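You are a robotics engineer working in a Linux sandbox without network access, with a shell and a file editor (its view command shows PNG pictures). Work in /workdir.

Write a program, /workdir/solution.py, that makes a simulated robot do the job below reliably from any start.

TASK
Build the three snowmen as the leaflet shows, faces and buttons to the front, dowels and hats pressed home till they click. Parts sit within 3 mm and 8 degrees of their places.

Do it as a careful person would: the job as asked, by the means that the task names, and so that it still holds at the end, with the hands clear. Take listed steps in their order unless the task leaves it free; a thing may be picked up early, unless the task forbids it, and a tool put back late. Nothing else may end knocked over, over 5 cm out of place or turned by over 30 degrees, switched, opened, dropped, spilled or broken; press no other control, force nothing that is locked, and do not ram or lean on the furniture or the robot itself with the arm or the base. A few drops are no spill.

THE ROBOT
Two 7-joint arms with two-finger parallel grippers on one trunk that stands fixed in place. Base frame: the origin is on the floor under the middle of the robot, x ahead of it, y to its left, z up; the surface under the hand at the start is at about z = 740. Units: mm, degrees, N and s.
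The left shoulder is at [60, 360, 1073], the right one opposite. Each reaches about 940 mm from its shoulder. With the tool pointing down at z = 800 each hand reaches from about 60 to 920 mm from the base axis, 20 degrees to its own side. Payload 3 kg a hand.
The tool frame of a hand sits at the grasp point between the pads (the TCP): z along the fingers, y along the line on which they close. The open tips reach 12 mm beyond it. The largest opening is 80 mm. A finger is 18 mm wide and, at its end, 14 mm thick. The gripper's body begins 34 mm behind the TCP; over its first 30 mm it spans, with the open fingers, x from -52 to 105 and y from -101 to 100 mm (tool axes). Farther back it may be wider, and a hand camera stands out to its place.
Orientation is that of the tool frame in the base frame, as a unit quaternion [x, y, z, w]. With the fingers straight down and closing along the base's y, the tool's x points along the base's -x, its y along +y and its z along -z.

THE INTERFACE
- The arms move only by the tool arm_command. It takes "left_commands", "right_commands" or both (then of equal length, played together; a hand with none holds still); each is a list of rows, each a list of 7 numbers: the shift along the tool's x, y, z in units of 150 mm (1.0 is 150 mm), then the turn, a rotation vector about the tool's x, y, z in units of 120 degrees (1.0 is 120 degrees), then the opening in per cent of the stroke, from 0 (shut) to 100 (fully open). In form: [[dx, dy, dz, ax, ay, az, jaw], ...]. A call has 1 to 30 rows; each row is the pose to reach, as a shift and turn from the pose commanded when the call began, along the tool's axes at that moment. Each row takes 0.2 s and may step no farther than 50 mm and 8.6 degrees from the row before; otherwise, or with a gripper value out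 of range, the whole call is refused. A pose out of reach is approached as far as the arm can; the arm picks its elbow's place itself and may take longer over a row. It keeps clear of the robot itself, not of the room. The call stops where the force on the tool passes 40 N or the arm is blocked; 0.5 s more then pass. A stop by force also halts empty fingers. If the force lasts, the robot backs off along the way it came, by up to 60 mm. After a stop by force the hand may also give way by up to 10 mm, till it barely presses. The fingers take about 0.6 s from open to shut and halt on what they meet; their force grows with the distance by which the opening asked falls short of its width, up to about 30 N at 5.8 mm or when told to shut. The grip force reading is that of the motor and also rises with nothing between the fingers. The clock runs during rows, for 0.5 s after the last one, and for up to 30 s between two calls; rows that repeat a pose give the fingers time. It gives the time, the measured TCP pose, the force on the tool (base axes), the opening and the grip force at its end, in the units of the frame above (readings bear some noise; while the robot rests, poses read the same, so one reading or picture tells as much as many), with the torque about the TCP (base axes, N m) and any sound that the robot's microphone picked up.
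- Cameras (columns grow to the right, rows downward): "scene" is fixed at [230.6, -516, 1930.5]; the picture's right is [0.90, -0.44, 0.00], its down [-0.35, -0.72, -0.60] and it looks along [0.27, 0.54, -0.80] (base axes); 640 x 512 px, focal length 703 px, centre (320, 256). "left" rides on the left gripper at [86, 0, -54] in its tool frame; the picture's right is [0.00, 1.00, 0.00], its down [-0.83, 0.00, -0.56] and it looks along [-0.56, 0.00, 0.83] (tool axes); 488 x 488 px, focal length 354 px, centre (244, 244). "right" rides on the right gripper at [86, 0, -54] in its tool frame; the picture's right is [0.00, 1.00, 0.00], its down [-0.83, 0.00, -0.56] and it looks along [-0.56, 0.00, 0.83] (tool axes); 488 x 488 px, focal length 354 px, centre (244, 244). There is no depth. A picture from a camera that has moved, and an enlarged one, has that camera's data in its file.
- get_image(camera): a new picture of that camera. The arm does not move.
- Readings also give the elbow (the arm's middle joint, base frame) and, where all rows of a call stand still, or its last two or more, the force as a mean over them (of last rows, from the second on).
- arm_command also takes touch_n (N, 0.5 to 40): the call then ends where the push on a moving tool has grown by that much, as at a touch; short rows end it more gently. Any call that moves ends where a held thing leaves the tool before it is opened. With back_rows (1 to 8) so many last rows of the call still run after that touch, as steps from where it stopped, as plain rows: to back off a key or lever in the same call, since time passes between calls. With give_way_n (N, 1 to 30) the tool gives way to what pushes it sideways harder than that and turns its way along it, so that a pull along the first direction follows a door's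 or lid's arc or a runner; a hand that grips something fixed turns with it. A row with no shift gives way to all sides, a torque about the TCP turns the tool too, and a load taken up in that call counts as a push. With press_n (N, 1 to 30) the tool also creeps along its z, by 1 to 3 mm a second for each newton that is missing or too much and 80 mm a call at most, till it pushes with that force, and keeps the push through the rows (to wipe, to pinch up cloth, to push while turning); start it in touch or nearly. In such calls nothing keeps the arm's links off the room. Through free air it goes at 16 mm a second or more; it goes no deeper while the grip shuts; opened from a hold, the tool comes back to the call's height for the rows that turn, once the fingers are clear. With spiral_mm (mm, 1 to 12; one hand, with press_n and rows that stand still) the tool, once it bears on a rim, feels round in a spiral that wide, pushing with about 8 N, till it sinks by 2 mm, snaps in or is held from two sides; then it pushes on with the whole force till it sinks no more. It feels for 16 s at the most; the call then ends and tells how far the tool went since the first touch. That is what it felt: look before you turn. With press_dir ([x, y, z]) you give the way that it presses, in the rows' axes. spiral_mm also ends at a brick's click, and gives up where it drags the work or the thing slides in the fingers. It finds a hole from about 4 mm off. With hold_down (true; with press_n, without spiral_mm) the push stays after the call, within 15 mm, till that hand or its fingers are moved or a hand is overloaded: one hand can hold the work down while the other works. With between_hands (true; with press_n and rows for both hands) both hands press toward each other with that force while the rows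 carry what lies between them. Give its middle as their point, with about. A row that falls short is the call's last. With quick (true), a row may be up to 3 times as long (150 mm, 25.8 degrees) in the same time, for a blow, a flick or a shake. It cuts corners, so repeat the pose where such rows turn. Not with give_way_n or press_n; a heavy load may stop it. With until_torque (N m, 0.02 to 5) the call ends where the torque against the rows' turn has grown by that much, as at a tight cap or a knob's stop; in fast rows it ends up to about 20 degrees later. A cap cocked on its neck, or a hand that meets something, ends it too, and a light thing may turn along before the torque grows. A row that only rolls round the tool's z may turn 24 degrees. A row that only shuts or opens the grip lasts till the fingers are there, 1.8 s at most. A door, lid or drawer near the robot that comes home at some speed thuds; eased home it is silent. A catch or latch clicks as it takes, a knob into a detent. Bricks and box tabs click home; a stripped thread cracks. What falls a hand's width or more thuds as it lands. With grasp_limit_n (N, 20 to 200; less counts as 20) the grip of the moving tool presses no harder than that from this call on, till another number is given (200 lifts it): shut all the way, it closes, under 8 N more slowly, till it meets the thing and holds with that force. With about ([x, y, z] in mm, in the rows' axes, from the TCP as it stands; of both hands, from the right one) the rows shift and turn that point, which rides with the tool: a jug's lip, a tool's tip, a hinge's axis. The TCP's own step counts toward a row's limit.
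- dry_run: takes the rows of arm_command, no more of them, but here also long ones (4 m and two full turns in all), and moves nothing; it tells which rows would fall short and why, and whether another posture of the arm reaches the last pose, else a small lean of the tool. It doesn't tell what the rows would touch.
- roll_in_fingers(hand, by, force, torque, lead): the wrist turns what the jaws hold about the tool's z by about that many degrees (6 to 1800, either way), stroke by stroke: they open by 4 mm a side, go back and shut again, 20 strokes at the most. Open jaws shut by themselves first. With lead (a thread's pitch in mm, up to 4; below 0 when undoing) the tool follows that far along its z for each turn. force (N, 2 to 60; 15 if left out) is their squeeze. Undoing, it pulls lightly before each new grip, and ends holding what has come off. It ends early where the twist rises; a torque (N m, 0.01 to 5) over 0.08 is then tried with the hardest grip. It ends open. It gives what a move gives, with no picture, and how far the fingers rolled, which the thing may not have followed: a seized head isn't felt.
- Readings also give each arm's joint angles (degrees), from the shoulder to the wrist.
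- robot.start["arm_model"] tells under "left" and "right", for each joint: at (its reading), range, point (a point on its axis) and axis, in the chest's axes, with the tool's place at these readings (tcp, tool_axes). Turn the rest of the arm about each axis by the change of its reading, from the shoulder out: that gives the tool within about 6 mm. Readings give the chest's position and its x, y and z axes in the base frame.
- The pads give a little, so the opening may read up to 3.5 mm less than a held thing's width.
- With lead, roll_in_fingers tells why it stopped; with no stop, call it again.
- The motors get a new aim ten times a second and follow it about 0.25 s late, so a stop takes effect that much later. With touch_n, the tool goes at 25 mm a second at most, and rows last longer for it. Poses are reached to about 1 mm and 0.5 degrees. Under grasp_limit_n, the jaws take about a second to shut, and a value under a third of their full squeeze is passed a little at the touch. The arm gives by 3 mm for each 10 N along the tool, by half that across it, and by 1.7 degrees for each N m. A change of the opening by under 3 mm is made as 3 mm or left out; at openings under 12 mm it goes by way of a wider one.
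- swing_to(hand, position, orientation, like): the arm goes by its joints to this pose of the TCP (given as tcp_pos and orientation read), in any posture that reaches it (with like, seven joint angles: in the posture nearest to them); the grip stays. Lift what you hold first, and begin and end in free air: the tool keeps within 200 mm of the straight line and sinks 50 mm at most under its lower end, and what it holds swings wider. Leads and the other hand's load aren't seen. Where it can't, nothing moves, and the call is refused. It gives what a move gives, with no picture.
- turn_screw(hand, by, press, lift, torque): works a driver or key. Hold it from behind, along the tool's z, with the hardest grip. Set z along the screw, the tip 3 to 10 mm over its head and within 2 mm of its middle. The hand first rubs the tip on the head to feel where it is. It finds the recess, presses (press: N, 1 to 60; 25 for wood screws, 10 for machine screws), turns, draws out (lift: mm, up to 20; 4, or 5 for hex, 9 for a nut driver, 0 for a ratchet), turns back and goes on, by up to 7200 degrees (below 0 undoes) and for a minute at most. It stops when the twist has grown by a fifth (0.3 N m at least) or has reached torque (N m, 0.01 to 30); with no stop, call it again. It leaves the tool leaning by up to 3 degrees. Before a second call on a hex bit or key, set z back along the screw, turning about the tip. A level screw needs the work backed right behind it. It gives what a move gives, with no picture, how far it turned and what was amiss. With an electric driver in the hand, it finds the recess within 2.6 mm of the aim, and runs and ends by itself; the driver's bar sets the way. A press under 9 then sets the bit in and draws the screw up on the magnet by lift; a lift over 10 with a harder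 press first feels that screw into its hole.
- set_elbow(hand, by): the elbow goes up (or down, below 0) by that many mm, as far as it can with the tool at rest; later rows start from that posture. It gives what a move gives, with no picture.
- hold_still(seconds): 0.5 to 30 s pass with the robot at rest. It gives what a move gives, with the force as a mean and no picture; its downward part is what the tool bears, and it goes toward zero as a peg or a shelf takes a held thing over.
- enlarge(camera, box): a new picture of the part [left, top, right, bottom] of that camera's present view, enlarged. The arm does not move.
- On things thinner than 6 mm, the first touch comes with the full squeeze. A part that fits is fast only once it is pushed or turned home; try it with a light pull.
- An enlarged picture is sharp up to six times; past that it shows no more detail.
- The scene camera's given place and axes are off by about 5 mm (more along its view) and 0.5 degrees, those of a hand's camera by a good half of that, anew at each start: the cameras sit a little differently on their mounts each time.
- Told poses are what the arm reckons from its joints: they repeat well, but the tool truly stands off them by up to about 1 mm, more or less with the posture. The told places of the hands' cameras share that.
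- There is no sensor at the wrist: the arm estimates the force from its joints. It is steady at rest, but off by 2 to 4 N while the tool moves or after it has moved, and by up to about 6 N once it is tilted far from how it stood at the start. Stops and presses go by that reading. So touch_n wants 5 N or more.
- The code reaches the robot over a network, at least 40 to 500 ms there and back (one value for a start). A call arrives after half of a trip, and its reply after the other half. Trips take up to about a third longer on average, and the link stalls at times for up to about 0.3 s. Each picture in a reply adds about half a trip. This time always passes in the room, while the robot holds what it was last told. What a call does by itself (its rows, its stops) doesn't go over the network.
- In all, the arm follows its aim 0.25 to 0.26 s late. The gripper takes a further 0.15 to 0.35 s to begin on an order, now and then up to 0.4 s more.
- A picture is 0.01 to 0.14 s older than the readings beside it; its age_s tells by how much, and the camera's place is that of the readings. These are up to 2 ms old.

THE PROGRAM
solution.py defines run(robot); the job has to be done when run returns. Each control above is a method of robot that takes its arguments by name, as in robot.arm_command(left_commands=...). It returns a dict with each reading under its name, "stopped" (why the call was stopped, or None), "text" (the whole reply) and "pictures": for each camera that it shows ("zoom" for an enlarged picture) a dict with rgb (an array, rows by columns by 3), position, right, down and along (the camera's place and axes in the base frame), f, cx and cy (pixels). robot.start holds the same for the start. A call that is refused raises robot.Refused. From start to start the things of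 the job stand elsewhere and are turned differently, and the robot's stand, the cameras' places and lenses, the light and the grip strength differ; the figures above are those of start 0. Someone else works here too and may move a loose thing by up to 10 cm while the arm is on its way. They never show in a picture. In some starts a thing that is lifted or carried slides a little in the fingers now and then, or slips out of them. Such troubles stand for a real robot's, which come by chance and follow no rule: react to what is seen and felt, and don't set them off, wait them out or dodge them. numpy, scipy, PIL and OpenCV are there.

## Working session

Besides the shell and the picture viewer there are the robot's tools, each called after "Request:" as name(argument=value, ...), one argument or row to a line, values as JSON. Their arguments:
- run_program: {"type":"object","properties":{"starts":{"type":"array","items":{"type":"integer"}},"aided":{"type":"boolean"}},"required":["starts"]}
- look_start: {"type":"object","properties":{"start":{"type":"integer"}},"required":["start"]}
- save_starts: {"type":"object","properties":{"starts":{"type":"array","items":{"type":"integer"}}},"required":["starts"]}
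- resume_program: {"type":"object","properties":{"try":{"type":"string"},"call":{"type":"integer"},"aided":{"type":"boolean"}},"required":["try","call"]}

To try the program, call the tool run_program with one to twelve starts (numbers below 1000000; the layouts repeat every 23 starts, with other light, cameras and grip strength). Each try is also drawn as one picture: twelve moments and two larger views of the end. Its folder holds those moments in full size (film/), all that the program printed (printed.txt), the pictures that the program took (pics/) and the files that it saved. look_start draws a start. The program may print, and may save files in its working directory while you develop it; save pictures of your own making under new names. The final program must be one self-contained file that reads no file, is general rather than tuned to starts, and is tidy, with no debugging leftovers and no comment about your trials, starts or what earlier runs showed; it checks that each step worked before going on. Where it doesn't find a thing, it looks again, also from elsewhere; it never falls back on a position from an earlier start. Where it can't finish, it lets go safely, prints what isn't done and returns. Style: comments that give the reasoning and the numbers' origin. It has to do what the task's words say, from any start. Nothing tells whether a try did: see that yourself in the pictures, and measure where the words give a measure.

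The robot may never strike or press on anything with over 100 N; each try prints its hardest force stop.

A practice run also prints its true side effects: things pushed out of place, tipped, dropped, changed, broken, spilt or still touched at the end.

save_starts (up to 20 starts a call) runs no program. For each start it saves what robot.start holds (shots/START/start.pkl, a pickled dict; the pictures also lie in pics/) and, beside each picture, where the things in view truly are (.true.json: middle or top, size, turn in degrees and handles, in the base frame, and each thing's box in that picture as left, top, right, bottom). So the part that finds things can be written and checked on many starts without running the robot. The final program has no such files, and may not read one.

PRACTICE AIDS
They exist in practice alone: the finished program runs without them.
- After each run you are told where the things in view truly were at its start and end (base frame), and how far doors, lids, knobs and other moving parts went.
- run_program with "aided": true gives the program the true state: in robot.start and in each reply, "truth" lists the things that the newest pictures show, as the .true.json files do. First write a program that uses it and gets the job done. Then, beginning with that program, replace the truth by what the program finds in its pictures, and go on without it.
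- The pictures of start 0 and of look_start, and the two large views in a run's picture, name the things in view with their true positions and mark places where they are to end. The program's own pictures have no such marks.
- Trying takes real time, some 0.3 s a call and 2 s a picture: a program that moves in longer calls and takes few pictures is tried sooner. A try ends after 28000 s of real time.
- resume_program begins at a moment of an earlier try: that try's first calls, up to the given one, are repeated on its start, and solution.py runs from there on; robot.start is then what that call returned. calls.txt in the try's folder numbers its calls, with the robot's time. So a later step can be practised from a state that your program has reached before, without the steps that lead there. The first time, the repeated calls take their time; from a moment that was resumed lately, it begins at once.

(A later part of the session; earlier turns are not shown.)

View /workdir/tmp/g.png

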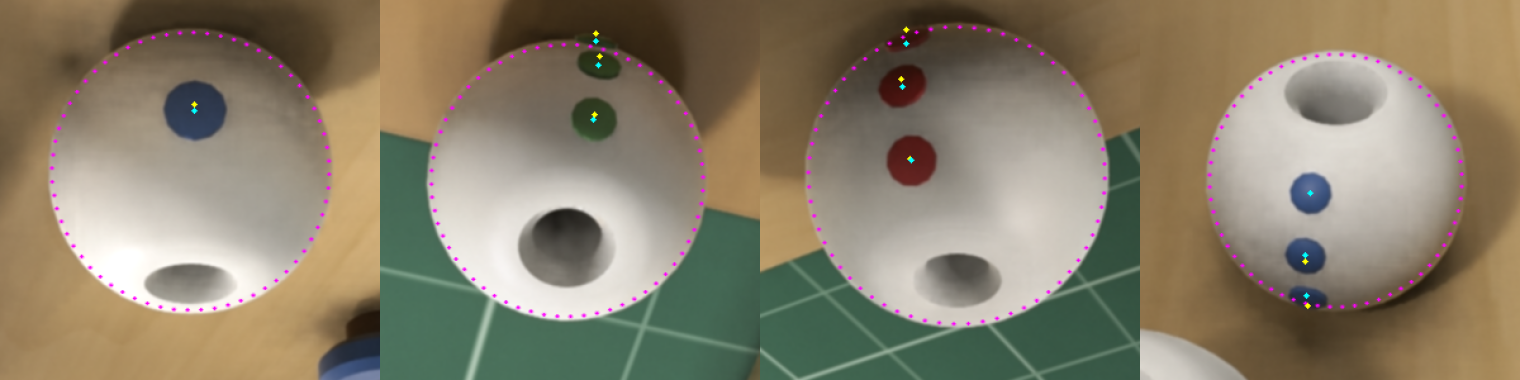

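```bash
cd /workdir && wc -l src/*.py
```

```text
   24 src/00_head.py
   86 src/a_kin.py
  110 src/b_parts.py
  162 src/c_world.py
  219 src/d_vision.py
  333 src/e_find.py
  227 src/f_arm.py
  217 src/g_plan.py
  442 src/h_job.py
 1820 total
```

```bash
cd /workdir && cat src/00_head.py src/a_kin.py src/b_parts.py src/c_world.py
```

```text
"""Builds the three bead snowmen of the leaflet.

Order (the leaflet's): dowels, balls, bellies, scarves, heads, hats, each colour on its own socket.
Every part is found in the hand cameras' pictures, taken with a grasp that a collision model shows
to be free both where the part lies and where it goes, measured again in the fingers, set in place
and checked. A part that lies the wrong way for that is first set down better on a free spot.
Units: mm, degrees, N.
"""
from collections import namedtuple
from copy import copy
from itertools import product

import cv2
import numpy as np
from scipy.optimize import least_squares
from scipy.sparse.csgraph import dijkstra
from scipy.spatial.distance import cdist
from scipy.spatial.transform import Rotation

X, Y, Z = np.eye(3)


# ---------------------------------------------------------------- geometry

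def unit(v):
    v = np.asarray(v, float)
    return v / np.maximum(np.linalg.norm(v, axis=-1, keepdims=True), 1e-9)


def turn(axis, degrees):
    """Rotation matrices about an axis; takes one angle or many."""
    vector = np.asarray(degrees, float)[..., None] * unit(axis)
    matrices = Rotation.from_rotvec(vector.reshape(-1, 3), degrees=True).as_matrix()
    return matrices.reshape(vector.shape[:-1] + (3, 3))


def turn_between(a, b):
    """Rotation vector (degrees, base axes) that takes orientation a to orientation b."""
    relative = b @ np.swapaxes(a, -1, -2)
    vector = Rotation.from_matrix(relative.reshape(-1, 3, 3)).as_rotvec(degrees=True)
    return vector.reshape(relative.shape[:-2] + (3,))


def align(a, b):
    """The least rotations that take directions a to directions b."""
    axis = np.cross(a, b)
    return turn(axis + 1e-7 * np.cross(a, (0.6, 0.8, 0.01)), angle(a, b))


def angle(a, b):
    return np.degrees(np.arccos(np.clip(np.sum(unit(a) * unit(b), axis=-1), -1, 1)))


def grid(*values):
    """All combinations of the values, as one flat array for each."""
    return [array.ravel() for array in np.meshgrid(*values, indexing='ij')]


class Chain:
    """Kinematics of one arm, from the model that the robot tells. Works on many postures at once."""

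    def __init__(self, model, chest_position, chest_axes):
        chest = np.array(chest_axes, float).T
        self.at = np.array(model['at'], float)
        self.low, self.high = np.array(model['range'], float).T
        self.points = np.array(model['point']) @ chest.T + chest_position
        self.axes = unit(np.array(model['axis']) @ chest.T)
        self.tcp = chest @ model['tcp'] + chest_position
        self.tool_axes = Rotation.from_matrix(chest @ np.array(model['tool_axes']).T).as_matrix()
        self.cross = np.array([np.cross(np.eye(3), axis) for axis in self.axes])

    def links(self, q):
        """Rigid motion (rotations, shifts) of each link away from the model's own posture."""
        change = np.radians(np.atleast_2d(q) - self.at)[..., None, None]
        local = np.eye(3) + np.sin(change) * self.cross + (1 - np.cos(change)) * (self.cross @ self.cross)
        R, t = np.empty_like(local), np.empty(local.shape[:3])
        last_R, last_t = np.eye(3), np.zeros(3)
        for i, point in enumerate(self.points):
            R[:, i] = last_R @ local[:, i]
            t[:, i] = last_t + last_R @ point - R[:, i] @ point
            last_R, last_t = R[:, i], t[:, i]
        return R, t

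    def tool(self, q):
        R, t = self.links(q)
        return R[:, 6] @ self.tcp + t[:, 6], R[:, 6] @ self.tool_axes

    def solve(self, q, p, R, rounds=25, keep=0.0):
        """Damped least squares from postures q to tool poses (p, R), `keep` degrees inside the joint ranges.

        Returns the postures and what they miss the poses by (mm; a degree counts as 3.5 mm).
        """
        q = np.atleast_2d(q).astype(float)
        low, high = self.low + keep, self.high - keep
        for i in range(rounds + 1):
            LR, Lt = self.links(q)
            tcp = LR[:, 6] @ self.tcp + Lt[:, 6]
            error = np.hstack([p - tcp, 200 * np.radians(turn_between(LR[:, 6] @ self.tool_axes, R))])
            miss = np.linalg.norm(error, axis=1)
            if i == rounds or miss.max() < 0.05:
                return q, miss
            axes = np.einsum('nijk,ik->nij', LR, self.axes)
            arms = tcp[:, None] - np.einsum('nijk,ik->nij', LR, self.points) - Lt
            J = np.concatenate([np.cross(axes, arms), 200 * axes], axis=2)
            for _ in range(2):
                system = np.swapaxes(J, 1, 2) @ J + 30 * np.eye(6)
                step = np.degrees(J @ np.linalg.solve(system, error[..., None]))[..., 0]
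                J = J * ~((q <= low) & (step < 0) | (q >= high) & (step > 0))[..., None]
            step /= np.maximum(1, np.abs(step).max(axis=1, keepdims=True) / 25)
            q = np.clip(q + step, low, high)


# ---------------------------------------------------------------- the kit

COLOURS = ('red', 'green', 'blue')
BEADS = ('ball', 'belly', 'head')
STEPS = ('dowel', 'ball', 'belly', 'scarf', 'head', 'hat')

# Sizes of the kit's parts, measured in enlarged pictures.
SOCKET_ALONG = {'red': 86.5, 'green': -3.5, 'blue': -86.5}     # from the middle of the base, to its left
SOCKET_RING, SOCKET_DEPTH = 12.0, 15.0                         # radius of the painted ring; depth of the hole
DOWEL_LENGTH = {'red': 155.0, 'green': 137.0, 'blue': 120.0}
DOWEL_RADIUS, DOWEL_PAINT = 4.0, 32.0
BEAD_DIAMETER = {'red': (55, 45, 36), 'green': (47, 38, 31), 'blue': (39, 32, 27)}
BEAD_FLAT, BEAD_MOUTH = 0.89, 6.15                             # height over diameter; radius of the countersink
SCARF_RADIUS, SCARF_HEIGHT = {'red': 18.0, 'green': 15.8, 'blue': 14.0}, 8.0
HAT_SIZE = {'red': (19.3, 12.0, 26.0), 'green': (17.6, 10.9, 23.5), 'blue': (15.9, 9.7, 21.0)}  # brim, crown, height
HAT_BRIM = 3.0


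def circle(radius, count):
    return radius * direction(np.arange(count) * 360 / count, 0)


def direction(azimuth, elevation):
    a, e = np.radians(azimuth), np.radians(elevation)
    return np.stack(np.broadcast_arrays(np.cos(e) * np.cos(a), np.cos(e) * np.sin(a), np.sin(e)), axis=-1)


class Piece:
    """A convex solid of revolution of one material, from its profile of (height, radius) pairs."""

    def __init__(self, material, profile):
        self.material = material
        self.span = profile[0][0], profile[-1][0]
        self.points = np.vstack([circle(r, 40) + h * Z for h, r in profile])


def disc(material, radius):
    return [Piece(material, [(0, radius), (0.01, radius)])]


class Shape:
    """One part of the kit. Its frame has z up along the hole and, for beads, x out of the face.

    pieces: what it looks like; balls: spheres (x, y, z, radius) that stand for it in collision tests;
    low, high: its ends along z; grips: (height, width) where the fingers can close on it;
    rests: the tilts at which it lies still on a table; marks: (material, place) of a bead's spots.
    """

    def __init__(self, kind, colour):
        self.kind, self.colour, self.name = kind, colour, f'{colour} {kind}'
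        self.is_bead, self.clicks = kind in BEADS, kind in ('dowel', 'hat')
        {'dowel': self.dowel, 'scarf': self.scarf, 'hat': self.hat}.get(kind, self.bead)()
        self.points = np.vstack([piece.points for piece in self.pieces])
        self.low, self.high = self.points[:, 2].min(), self.points[:, 2].max()
        self.balls = np.array(self.balls, float)
        self.radius = self.points[:, 0].max()

    def stand(self, R):
        """Height of the origin over the surface that the part lies on, when turned so."""
        return -(R[..., 2, :] @ self.points.T).min(axis=-1)

    def dowel(self):
        """The origin is the middle of the painted tip."""
        r, top = DOWEL_RADIUS, DOWEL_PAINT / 2
        foot = top - DOWEL_LENGTH[self.colour]
        self.pieces = [Piece(None, [(foot, r - 1.2), (foot + 1.5, r), (-top, r)]),
                       Piece(self.colour, [(-top, r), (top - 2.5, r), (top, r - 1.8)])]
        self.balls = [(0, 0, h, r + 0.3) for h in np.linspace(foot + r + 0.3, top - r, 26)]
        self.grips, self.rests = [(0, 2 * r), (-20, 2 * r)], [90]

    def scarf(self):
        r, h = SCARF_RADIUS[self.colour], SCARF_HEIGHT / 2
        self.pieces = [Piece(self.colour, [(-h, r - 1.8), (1.8 - h, r), (h - 1.8, r), (h, r - 1.8)])]
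        self.balls = [(*point, h) for point in circle(r - h, 12)]
        self.grips, self.rests = [(0, 2 * r)], [0]

    def hat(self):
        """The origin is the middle of the crown's black upper part."""
        brim, crown, height = HAT_SIZE[self.colour]
        band = HAT_BRIM + 0.35 * (height - HAT_BRIM)
        low = -(band + height) / 2
        self.pieces = [Piece('black', [(low, brim), (low + HAT_BRIM, brim)]),
                       Piece(self.colour, [(low + HAT_BRIM, crown), (low + band, crown)]),
                       Piece('black', [(low + band, crown - 0.3), (low + height - 0.8, crown + 0.2),
                                       (low + height, crown - 0.6)])]
        self.balls = [(0, 0, low + height / 2, min(crown, height / 2))]
        self.balls += [(*point + (low + 1.5) * Z, 1.5) for point in circle(brim - 1.5, 28)]
        self.balls += [(*point + (low + height - 4) * Z, 4) for point in circle(crown - 3.7, 8)]
        self.grips = [(0, 2 * crown), (low + HAT_BRIM / 2, 2 * brim)]
        self.rests = [0, 90 + np.degrees(np.arctan2(brim - crown, height - HAT_BRIM)), 180]

    def bead(self):
        """A sphere about the origin, cut flat at both ends. Its side is faceted, so it also rests aslant."""
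        r = BEAD_DIAMETER[self.colour][BEADS.index(self.kind)] / 2
        angles = np.linspace(-1, 1, 17) * np.arcsin(BEAD_FLAT)
        self.pieces = [Piece('white', list(zip(r * np.sin(angles), r * np.cos(angles))))]
        self.balls = [(0, 0, 0, r)]
        self.grips, self.rests = [(0, 2 * r)], [0, 42, 67, 90, 113, 138, 180]
        spots = {'ball': [(0, 8)], 'belly': [(0, 36), (0, 8), (0, -20)], 'head': [(-46, -4), (46, -4)]}[self.kind]
        self.marks = [(self.colour, (r + 1.8) * direction(*spot)) for spot in spots]
        if self.kind == 'head':
            self.marks += [('black', (r + 1) * direction(side, 19.3)) for side in (-22, 22)]
            self.marks += [('orange', (r + 4.2) * direction(0, -2))]
            self.balls += [(r + 2, 0, 0, 3), (r + 6, 0, 0, 2), (r + 10, 0, 0, 1.5)]


SHAPES = {(kind, colour): Shape(kind, colour) for kind in STEPS for colour in COLOURS}
BEAD_SHAPES = [shape for shape in SHAPES.values() if shape.is_bead]


# ---------------------------------------------------------------- the bench, and what may collide

class Box:
    """A box from its x, y and z ranges, turned by `lean` degrees about y through its middle."""

    def __init__(self, x, y, z, lean=0.0):
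        ranges = np.array([x, y, z], float)
        self.middle, self.half, self.axes = ranges.mean(axis=1), np.abs(np.diff(ranges)[:, 0]) / 2, turn(Y, lean)

    def distance(self, points):
        """Distance of points from the box; below zero inside it."""
        beyond = np.abs((points - self.middle) @ self.axes) - self.half
        outside = np.maximum(beyond, 0)
        return np.sqrt(np.einsum('...i,...i', outside, outside)) + np.minimum(beyond.max(axis=-1), 0)

    def entry(self, origin, rays, grown=0.0):
        """How far along each ray from the origin the box begins; inf where the ray passes it."""
        start, rays = (origin - self.middle) @ self.axes, rays @ self.axes + 1e-9
        a, b = (-self.half - grown - start) / rays, (self.half + grown - start) / rays
        near, far = np.minimum(a, b).max(axis=-1), np.maximum(a, b).min(axis=-1)
        return np.where((near < far) & (near > 0), near, np.inf)

    def grid(self, spacing=np.inf):
        """Its corners, and points along its edges."""
        ticks = [np.linspace(-1, 1, 2 + int(2 * half / spacing)) for half in self.half]
        points = np.stack(np.meshgrid(*ticks), axis=-1).reshape(-1, 3)
        return self.middle + (points[(np.abs(points) == 1).sum(axis=1) >= 2] * self.half) @ self.axes.T


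# The fixed furniture, measured in pictures from the middle of the snowmen's base (x back, y left).
TABLE_TOP, BASE_TOP = 740.0, 770.0
SURFACES = [Box((-1000, 1000), (-1500, 1500), (0, TABLE_TOP)),
            Box((-113, 210), (-440, 440), (0, 749)),                          # work board
            Box((-40, 40), (-130, 130), (0, BASE_TOP)),
            *(Box((137, 153), (y - 8, y + 8), (0, 756)) for y in (-70, 0, 70))]  # the scarves' stands
RACK_TOP, RACK_FLOOR, RACK_HOLES = 772.0, 753.0, (-379.5, -319.5, -259.5)
RACK = Box((127, 163), (-407, -231), (0, RACK_TOP))
OBSTACLES = [RACK,
             Box((-52, 52), (-145, 145), (0, 761)),                           # stops round the base
             Box((-1000, 1000), (536, 900), (0, 2500)),                       # left wall
             Box((445, 900), (-1500, 1500), (0, 2500)),                       # back wall
             Box((303, 363), (-252, 135), (712, 1012), lean=28.7),            # leaflet
             Box((265, 500), (-1500, 300), (1020, 1115)),                     # chalk shelf
             Box((-700, 60), (425, 600), (1255, 1350)),                       # coat pegs
             Box((225, 430), (265, 465), (0, 775)),                           # crumpled cloth
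             Box((235, 400), (325, 410), (0, 805)),
             Box((262, 400), (305, 430), (0, 848)),
             Box((-20, 430), (-900, -455), (0, 790))]                         # towel
TABLE_RANGE = np.array([(-375, 430), (-620, 520)])

# The hand in its tool frame: the spans that the robot tells, refined from pictures.
HAND = [Box((-20.5, 20.5), (-101, 101), (-56, -34)), Box((-26, 26), (-101, 101), (-80, -56)),
        Box((-32, 32), (-104, 101), (-107, -80)), Box((-45, 45), (-45, 45), (-160, -107)),
        Box((-32, 32), (-104, 84), (-145, -107)), Box((-52, -20), (-16, 16), (-80, -44)),
        Box((81, 105), (-13, 13), (-76, -52), lean=-34),                      # camera
        Box((28, 84), (-5, 5), (-86.5, -76.5), lean=-22)]                     # its stalk
HAND_POINTS = np.vstack([box.grid(30) for box in HAND])
CAMERA_PLACE, CAMERA_LEAN = np.array([86.0, 0, -54]), 34.2
WIDEST = 80.0


def fingers(gap):
    """The two fingertips and the two finger bodies at that opening."""
    return [Box(x, side * (gap / 2 + np.array(y)), z) for side in (-1, 1)
            for x, y, z in [((-9, 9), (0, 14), (-6, 12)), ((-10.5, 10.5), (3, 26), (-34, -6))]]


def hand_axes(azimuth, pitch, roll=0.0):
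    """Tool axes with the camera's side toward `azimuth` and the fingers leaning that way by `pitch`."""
    return turn(Z, azimuth) @ turn(X, roll) @ turn(-Y, pitch) @ np.diag([1.0, -1, -1])


def carried(balls, p, R):
    """Spheres (x, y, z, radius) given in a frame, at one or many poses of that frame."""
    centres = np.asarray(p)[..., None, :] + balls[:, :3] @ np.swapaxes(R, -1, -2)
    return np.concatenate([centres, np.broadcast_to(balls[:, 3:], centres.shape[:-1] + (1,))], axis=-1)


def between(balls, others):
    """Least distance of each set of spheres (n, m, 4) from the other spheres."""
    flat = balls.reshape(-1, 4)
    apart = cdist(flat[:, :3], others[:, :3]) - flat[:, 3:] - others[:, 3]
    return apart.reshape(len(balls), -1).min(axis=1, initial=FAR)


FAR = 60.0      # clearances beyond this are of no interest


class Thing:
    """A part on the bench. Till a bead's spots are seen, its shape is a guess by size and its turn is open."""

    def __init__(self, shape, p, R):
        self.shape, self.p, self.R = shape, p, R
        self.named = self.oriented = not shape.is_bead
        self.built = False
        self.pixel = np.inf         # pixel size (mm) of the finest picture that has placed it
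        self.hint = None            # the way its face seemed to look in a distant picture
        self.examined = False       # whether it has been looked at closely where it now lies
        self.moves = 0              # how often it has been set down anew

    def balls(self):
        return carried(self.shape.balls if self.oriented else self.shape.balls[:1], self.p, self.R)


class Bench:
    """Where the base and the parts are."""

    def __init__(self):
        self.origin, self.axes = np.zeros(3), np.eye(3)
        self.things = []

    def local(self, points):
        return (points - self.origin) @ self.axes

    def point(self, x, y, z):
        return self.origin + self.axes @ np.array([x, y, z], float)

    def socket(self, colour):
        return self.point(0, SOCKET_ALONG[colour], BASE_TOP)

    def ground(self, points):
        """Height of the surface under the points."""
        xy = self.local(points)[..., :2]
        return np.max([(box.middle[2] + box.half[2]) * (np.abs(xy - box.middle[:2]) < box.half[:2]).all(axis=-1)
                       for box in SURFACES], axis=0)

    def on_table(self, points):
        xy = self.local(points)[..., :2]
        return ((xy > TABLE_RANGE[:, 0]) & (xy < TABLE_RANGE[:, 1])).all(axis=-1)

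    def seat(self, shape):
        """The pose that the leaflet gives a part; a bead's face looks to the base's front."""
        below = [SHAPES[kind, shape.colour] for kind in STEPS[1:STEPS.index(shape.kind)]]
        foot = -SOCKET_DEPTH if shape.kind == 'dowel' else sum(part.high - part.low for part in below)
        return self.socket(shape.colour) + (foot - shape.low) * Z, self.axes @ turn(Z, 180)

    def balls(self, skip=()):
        return np.vstack([np.zeros((0, 4))] + [thing.balls() for thing in self.things if thing not in skip])

    def room(self, balls, boxes=SURFACES + OBSTACLES):
        """Least distance of each set of spheres (n, m, 4) from the furniture."""
        centres, radii = self.local(balls[..., :3]), balls[..., 3]
        middles = centres.mean(axis=1)
        extent = (np.linalg.norm(centres - middles[:, None], axis=2) + radii).max(axis=1)
        least = np.full(len(balls), FAR)
        for box in boxes:
            near = box.distance(middles) - extent < least
            least[near] = np.minimum(least[near], (box.distance(centres[near]) - radii[near]).min(axis=1))
        return least

    def hand_room(self, p, R, gap, skip=()):
        """Least distance of the hand, at each pose, from the furniture and the parts."""
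        boxes = HAND + fingers(gap)
        points = np.vstack([HAND_POINTS] + [box.grid(10) for box in boxes[len(HAND):]])
        least = self.room(carried(np.column_stack([points, np.zeros(len(points))]), p, R))
        balls = self.balls(skip)
        pose, ball = np.nonzero(cdist(p - 55 * R[:, :, 2], balls[:, :3]) - balls[:, 3] < 140 + least[:, None])
        local = np.einsum('ni,nij->nj', balls[ball, :3] - p[pose], R[pose])
        np.minimum.at(least, pose, np.min([box.distance(local) for box in boxes], axis=0) - balls[ball, 3])
        return least
```

```bash
cd /workdir && cat src/d_vision.py
```

```text
# ---------------------------------------------------------------- pictures

# Tones as (log red/green, log blue/green), which shade changes little; lit and shaded samples of each.
TONES = {
    'white': [(0.04, -0.06), (0.09, -0.16), (-0.07, -0.06)],
    'wood': [(0.18, -0.36), (0.25, -0.50), (0.33, -0.66), (0.37, -0.43), (0.47, -0.55), (0.30, -0.30)],
    'mat': [(-0.41, -0.22), (-0.48, -0.02), (-0.27, -0.16)],
    'red': [(0.55, -0.04), (0.75, -0.05), (0.95, -0.15), (0.72, -0.22)],
    'green': [(-0.28, -0.43), (-0.22, -0.65), (-0.40, -0.55), (-0.17, -0.36)],
    'blue': [(-0.30, 0.35), (-0.16, 0.20), (-0.45, 0.50)],
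    'orange': [(0.60, -0.72), (0.75, -0.70), (0.72, -0.95)],
}


def sample(image, uv):
    """The image's values at pixel positions (..., 2), interpolated."""
    flat = np.ascontiguousarray(uv.reshape(-1, uv.shape[-2], 2), np.float32)
    values = cv2.remap(image, flat, None, cv2.INTER_LINEAR, borderMode=cv2.BORDER_REPLICATE)
    return values.reshape(uv.shape[:-1] + image.shape[2:])


class View:
    """A picture, its camera, and what each pixel seems to be made of."""

    def __init__(self, picture, mount=np.zeros(6), white=np.full(3, 200.0)):
        self.f = picture['f']
        self.centre = np.array([picture['cx'], picture['cy']]) - 0.5
        self.told = np.array(picture['position']), Rotation.from_matrix(
            np.column_stack([picture['right'], picture['down'], picture['along']])).as_matrix()
        self.remount(mount)
        self.rgb = cv2.GaussianBlur(picture['rgb'].astype(np.float32), (0, 0), 0.9) * np.float32(200 / white)
        self.size = np.array(self.rgb.shape[1::-1])
        self.robot = np.zeros(self.rgb.shape[:2], np.uint8)      # pixels that the robot hides
        self.hide(np.zeros((0, 4)))
        log = np.log(self.rgb + 2)
        a, b = log[..., 0] - log[..., 1], log[..., 2] - log[..., 1]
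        apart = {name: np.min([(a - ta) ** 2 + (b - tb) ** 2 for ta, tb in tones], axis=0)
                 for name, tones in TONES.items()}
        nearest = np.min(list(apart.values()), axis=0)
        like = {name: np.exp((nearest - d) / 0.02) for name, d in apart.items()}
        total = sum(like.values())
        self.share = {name: value / total for name, value in like.items()}
        # Black parts read 25 to 60 where the white fingers read 200; shaded beads and wood are brighter.
        self.light = log.max(axis=2)
        dark = 1 / (1 + np.exp((self.light - np.log(62)) / 0.13))
        self.share['black'] = dark * (1 - sum(self.share[name] for name in COLOURS))
        self.share['white'] *= 1 - dark

    def remount(self, mount):
        """Applies the mount's error: a shift (mm) and a turn (degrees) in the camera's own axes."""
        position, axes = self.told
        self.eye = position + axes @ mount[:3]
        self.axes = axes @ Rotation.from_rotvec(mount[3:], degrees=True).as_matrix()

    def project(self, points):
        local = (points - self.eye) @ self.axes
        return self.centre + self.f * local[..., :2] / np.maximum(local[..., 2:], 1)

    def ray(self, uv):
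        uv = (np.asarray(uv, float) - self.centre) / self.f
        return unit(np.concatenate([uv, np.ones_like(uv[..., :1])], axis=-1) @ self.axes.T)

    def at_height(self, uv, z):
        ray = self.ray(uv)
        return self.eye + ray * (z - self.eye[2]) / np.minimum(ray[..., 2:], -1e-3)

    def pixel(self, point):
        """Size of a pixel (mm) at that point."""
        return (point - self.eye) @ self.axes[:, 2] / self.f

    def discs(self, image, balls, values):
        """Fills the outlines of spheres, the nearer ones last."""
        local = (balls[:, :3] - self.eye) @ self.axes
        distance = np.linalg.norm(local, axis=1)
        for i in np.argsort(-distance):
            if local[i, 2] > max(balls[i, 3], 0.3 * distance[i]):
                radius = self.f * balls[i, 3] * distance[i] / local[i, 2] ** 2
                middle = np.rint(self.project(balls[i, :3])).astype(int).tolist()
                cv2.circle(image, middle, int(radius + 1), float(values[i]), -1)

    def hide(self, balls):
        """From now on, what lies behind these spheres counts as hidden."""
        self.front = np.full(self.robot.shape, np.inf, np.float32)
        self.discs(self.front, balls, np.linalg.norm(balls[:, :3] - self.eye, axis=1) - 0.7 * balls[:, 3])
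        self.front[self.robot > 0] = 0

    def shows(self, points):
        """Which points fall in the picture and aren't hidden."""
        uv = np.rint(self.project(points)).astype(int)
        inside = ((uv >= 1) & (uv < self.size - 1)).all(axis=-1)
        uv = np.clip(uv, 0, self.size - 1)
        return inside & (self.front[uv[..., 1], uv[..., 0]] > np.linalg.norm(points - self.eye, axis=-1))

    def blobs(self, material, within=True):
        """The patches of a material, each as an array of its pixels' positions."""
        count, labels, stats, _ = cv2.connectedComponentsWithStats(
            ((self.share[material] > 0.5) & (self.robot == 0) & within).astype(np.uint8))
        return [np.argwhere(labels[top:top + rows, left:left + columns] == label)[:, ::-1] + (left, top)
                for label, (left, top, columns, rows, area) in enumerate(stats) if label and area >= 6]

    def paint(self, image, points, value):
        """Fills the convex outline of the points; returns the indices of its corners."""
        uv = np.clip(self.project(points), -5000, 5000).astype(np.float32)
        corners = cv2.convexHull(uv, returnPoints=False)[:, 0]
        cv2.fillConvexPoly(image, np.rint(uv[corners] * 8).astype(np.int32), value, shift=3)
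        return corners

    def draw(self, pieces, p, R):
        """The pieces from far to near, a picture of their numbers (from 1), and their outlines in space."""
        eye = R[:, 2] @ (self.eye - p)
        pieces = sorted(pieces, key=lambda piece: -abs(eye - np.clip(eye, *piece.span)))
        labels, loops = np.zeros_like(self.robot), []
        for label, piece in enumerate(pieces, 1):
            points = p + piece.points @ R.T
            corners = self.paint(labels, points, label)
            loops.append(points[np.append(corners, corners[0])])
        return pieces, labels, loops

    def match(self, pieces, p, R):
        """How much of the part is in sight, and how much of that has the part's colours (0 to 1 each)."""
        pieces, labels, _ = self.draw(pieces, p, R)
        shown, shares = [], []
        for label, piece in enumerate(pieces, 1):
            if piece.material:
                points = p + piece.points @ R.T
                shown.append(self.shows(points).mean())
                share = self.share[piece.material][
                    (labels == label) & (self.front > np.linalg.norm(points.mean(axis=0) - self.eye))]
                # The root of the area gives a small piece, such as a hat's band, its say.
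                shares.append((share.sum() / max(len(share), 1), np.sqrt(len(share)) + 1e-6))
        return np.mean(shown), np.average([share for share, _ in shares], weights=[size for _, size in shares])

    def outline(self, pieces, p, R, count=64):
        """Per piece: its material, points on its visible outline, and their outward normals across the view."""
        pieces, labels, loops = self.draw(pieces, p, R)
        materials = np.array(['nothing'] + [str(piece.material) for piece in pieces])
        step = max(0.6, 1.5 * self.pixel(p))
        for label, (piece, loop) in enumerate(zip(pieces, loops), 1):
            run = np.append(0, np.cumsum(np.linalg.norm(np.diff(self.project(loop), axis=0), axis=1)))
            at = (np.arange(count)[:, None] + [0.5, 0.3, 0.7]) * run[-1] / count
            points, before, after = np.stack([np.interp(at.T, run, column) for column in loop.T], axis=-1)
            normals = unit(np.cross(after - before, points - self.eye))
            normals *= np.sign(np.sum(normals * (points - loop.mean(axis=0))))
            sides = points + np.array([-step, step])[:, None, None] * normals
            uv = np.clip(np.rint(self.project(sides)).astype(int), 0, self.size - 1)
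            inner, outer = labels[uv[..., 1], uv[..., 0]]
            keep = self.shows(sides).all(axis=0) & (inner == label) & (materials[outer] != materials[label])
            if keep.any():
                yield piece.material, points[keep], normals[keep]

    def edges(self, material, points, normals, reach):
        """How far along each normal the picture's edge lies, and how clear it is (0 to 1).

        An edge counts where the material ends; bare wood on wood has only its step in brightness.
        """
        pixel = self.pixel(points.mean(axis=0))
        reach = max(reach, 2.5 * pixel)
        step = max(0.7 * pixel, reach / 16)
        n = int(np.ceil(reach / step))
        offsets = np.arange(-n - 3, n + 4) * step
        uv = self.project(points[:, None] + offsets[:, None] * normals[:, None])
        rgb = sample(self.rgb, uv)
        slope = np.linalg.norm(rgb[:, 2:] - rgb[:, :-2], axis=2)
        if material is None:
            wide = np.linalg.norm(rgb[:, 5:-1] - rgb[:, 1:-5], axis=2) / (rgb[:, 3:-3].mean(axis=2) + 20)
            clear = np.clip(wide / 0.2, 0, 1)
        else:
            share = sample(self.share[material], uv)
            clear = np.clip((share[:, :-6] - share[:, 6:]) / 0.5, 0, 1)
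        score = clear * np.sqrt(slope[:, 2:-2]) * np.exp(-0.7 * (offsets[3:-3] / reach) ** 2)
        best, rows = score.argmax(axis=1), np.arange(len(points))
        near = slope[rows[:, None], best[:, None] + np.arange(5)]
        near = (near - near.min(axis=1, keepdims=True)) ** 2 + 1e-6
        return offsets[best + 3] + step * (near @ np.arange(-2, 3)) / near.sum(axis=1), clear[rows, best]


Fit = namedtuple('Fit', 'p R support swell')


def fit(pieces, p, R, views, reach=4.0, slack=(50, 50, 50), slack_axes=np.eye(3), tilt_slack=0.01,
        pivot=0.0, swell_slack=0.2):
    """Moves a part from pose (p, R) till its outline lies on the pictures' edges.

    The slacks tell how far the start is to be trusted: the place of the point `pivot` mm up its axis
    (mm along slack_axes), its tilt (degrees) and its size (mm). Returns the pose, the share of the
    outline that the pictures bear out, and by how much the outline is wider than the part's.
    """
    anchor, axis0, swell, support = p + pivot * R[:, 2], R[:, 2], 0.0, 0.0
    for reach in reach * np.array([1, 0.7, 0.45, 0.3, 0.2]):
        rows, wanted, weights, good = [], [], [], []
        for view in views:
            tolerance = max(0.4, view.pixel(p))
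            for material, points, normals in view.outline(pieces, p, R):
                offsets, clear = view.edges(material, points + swell * normals, normals, max(reach, 1.0))
                rows.append(np.column_stack([normals, np.radians(np.cross(points - p, normals)), 1 + 0 * clear]))
                wanted.append(offsets)
                weights.append(clear ** 2 * (0.4 / tolerance) ** 2)
                good.append(clear * (np.abs(offsets) < 1.5 * tolerance))
        if sum(map(len, rows)) < 12:
            return Fit(p, R, 0.0, 0.0)
        rows, wanted, weights = np.vstack(rows), np.concatenate(wanted), np.concatenate(weights)
        support = np.concatenate(good).mean()
        # The trust in the start, as further equations in the shift, the turn and the swell.
        prior = np.zeros((8, 7))
        prior[:3, :6] = slack_axes.T @ np.hstack([np.eye(3), np.radians(np.cross(np.eye(3), pivot * R[:, 2]).T)])
        prior[3:7, 3:], prior[7, 3:6] = np.eye(4), R[:, 2]
        pull = np.r_[(anchor - p - pivot * R[:, 2]) @ slack_axes, np.degrees(np.cross(R[:, 2], axis0)), -swell, 0]
        trust = 1 / np.r_[slack, [tilt_slack] * 3, swell_slack, 0.1]
        prior, pull, change = prior * trust[:, None], pull * trust, np.zeros(7)
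        for scale in np.maximum(np.array([1, 0.5, 0.25, 0.25]) * reach, 0.7):
            # Errors along an outline are alike, so a point counts as one of 0.7 mm, not of 0.1 mm.
            w = weights / (1 + ((wanted - rows @ change) / scale) ** 2) ** 2 / 0.7 ** 2
            change = np.linalg.solve(rows.T @ (w[:, None] * rows) + prior.T @ prior,
                                     rows.T @ (w * wanted) + prior.T @ pull)
        p, swell = p + change[:3], swell + change[6]
        R = Rotation.from_rotvec(change[3:6], degrees=True).as_matrix() @ R
    return Fit(p, R, support, swell)
```

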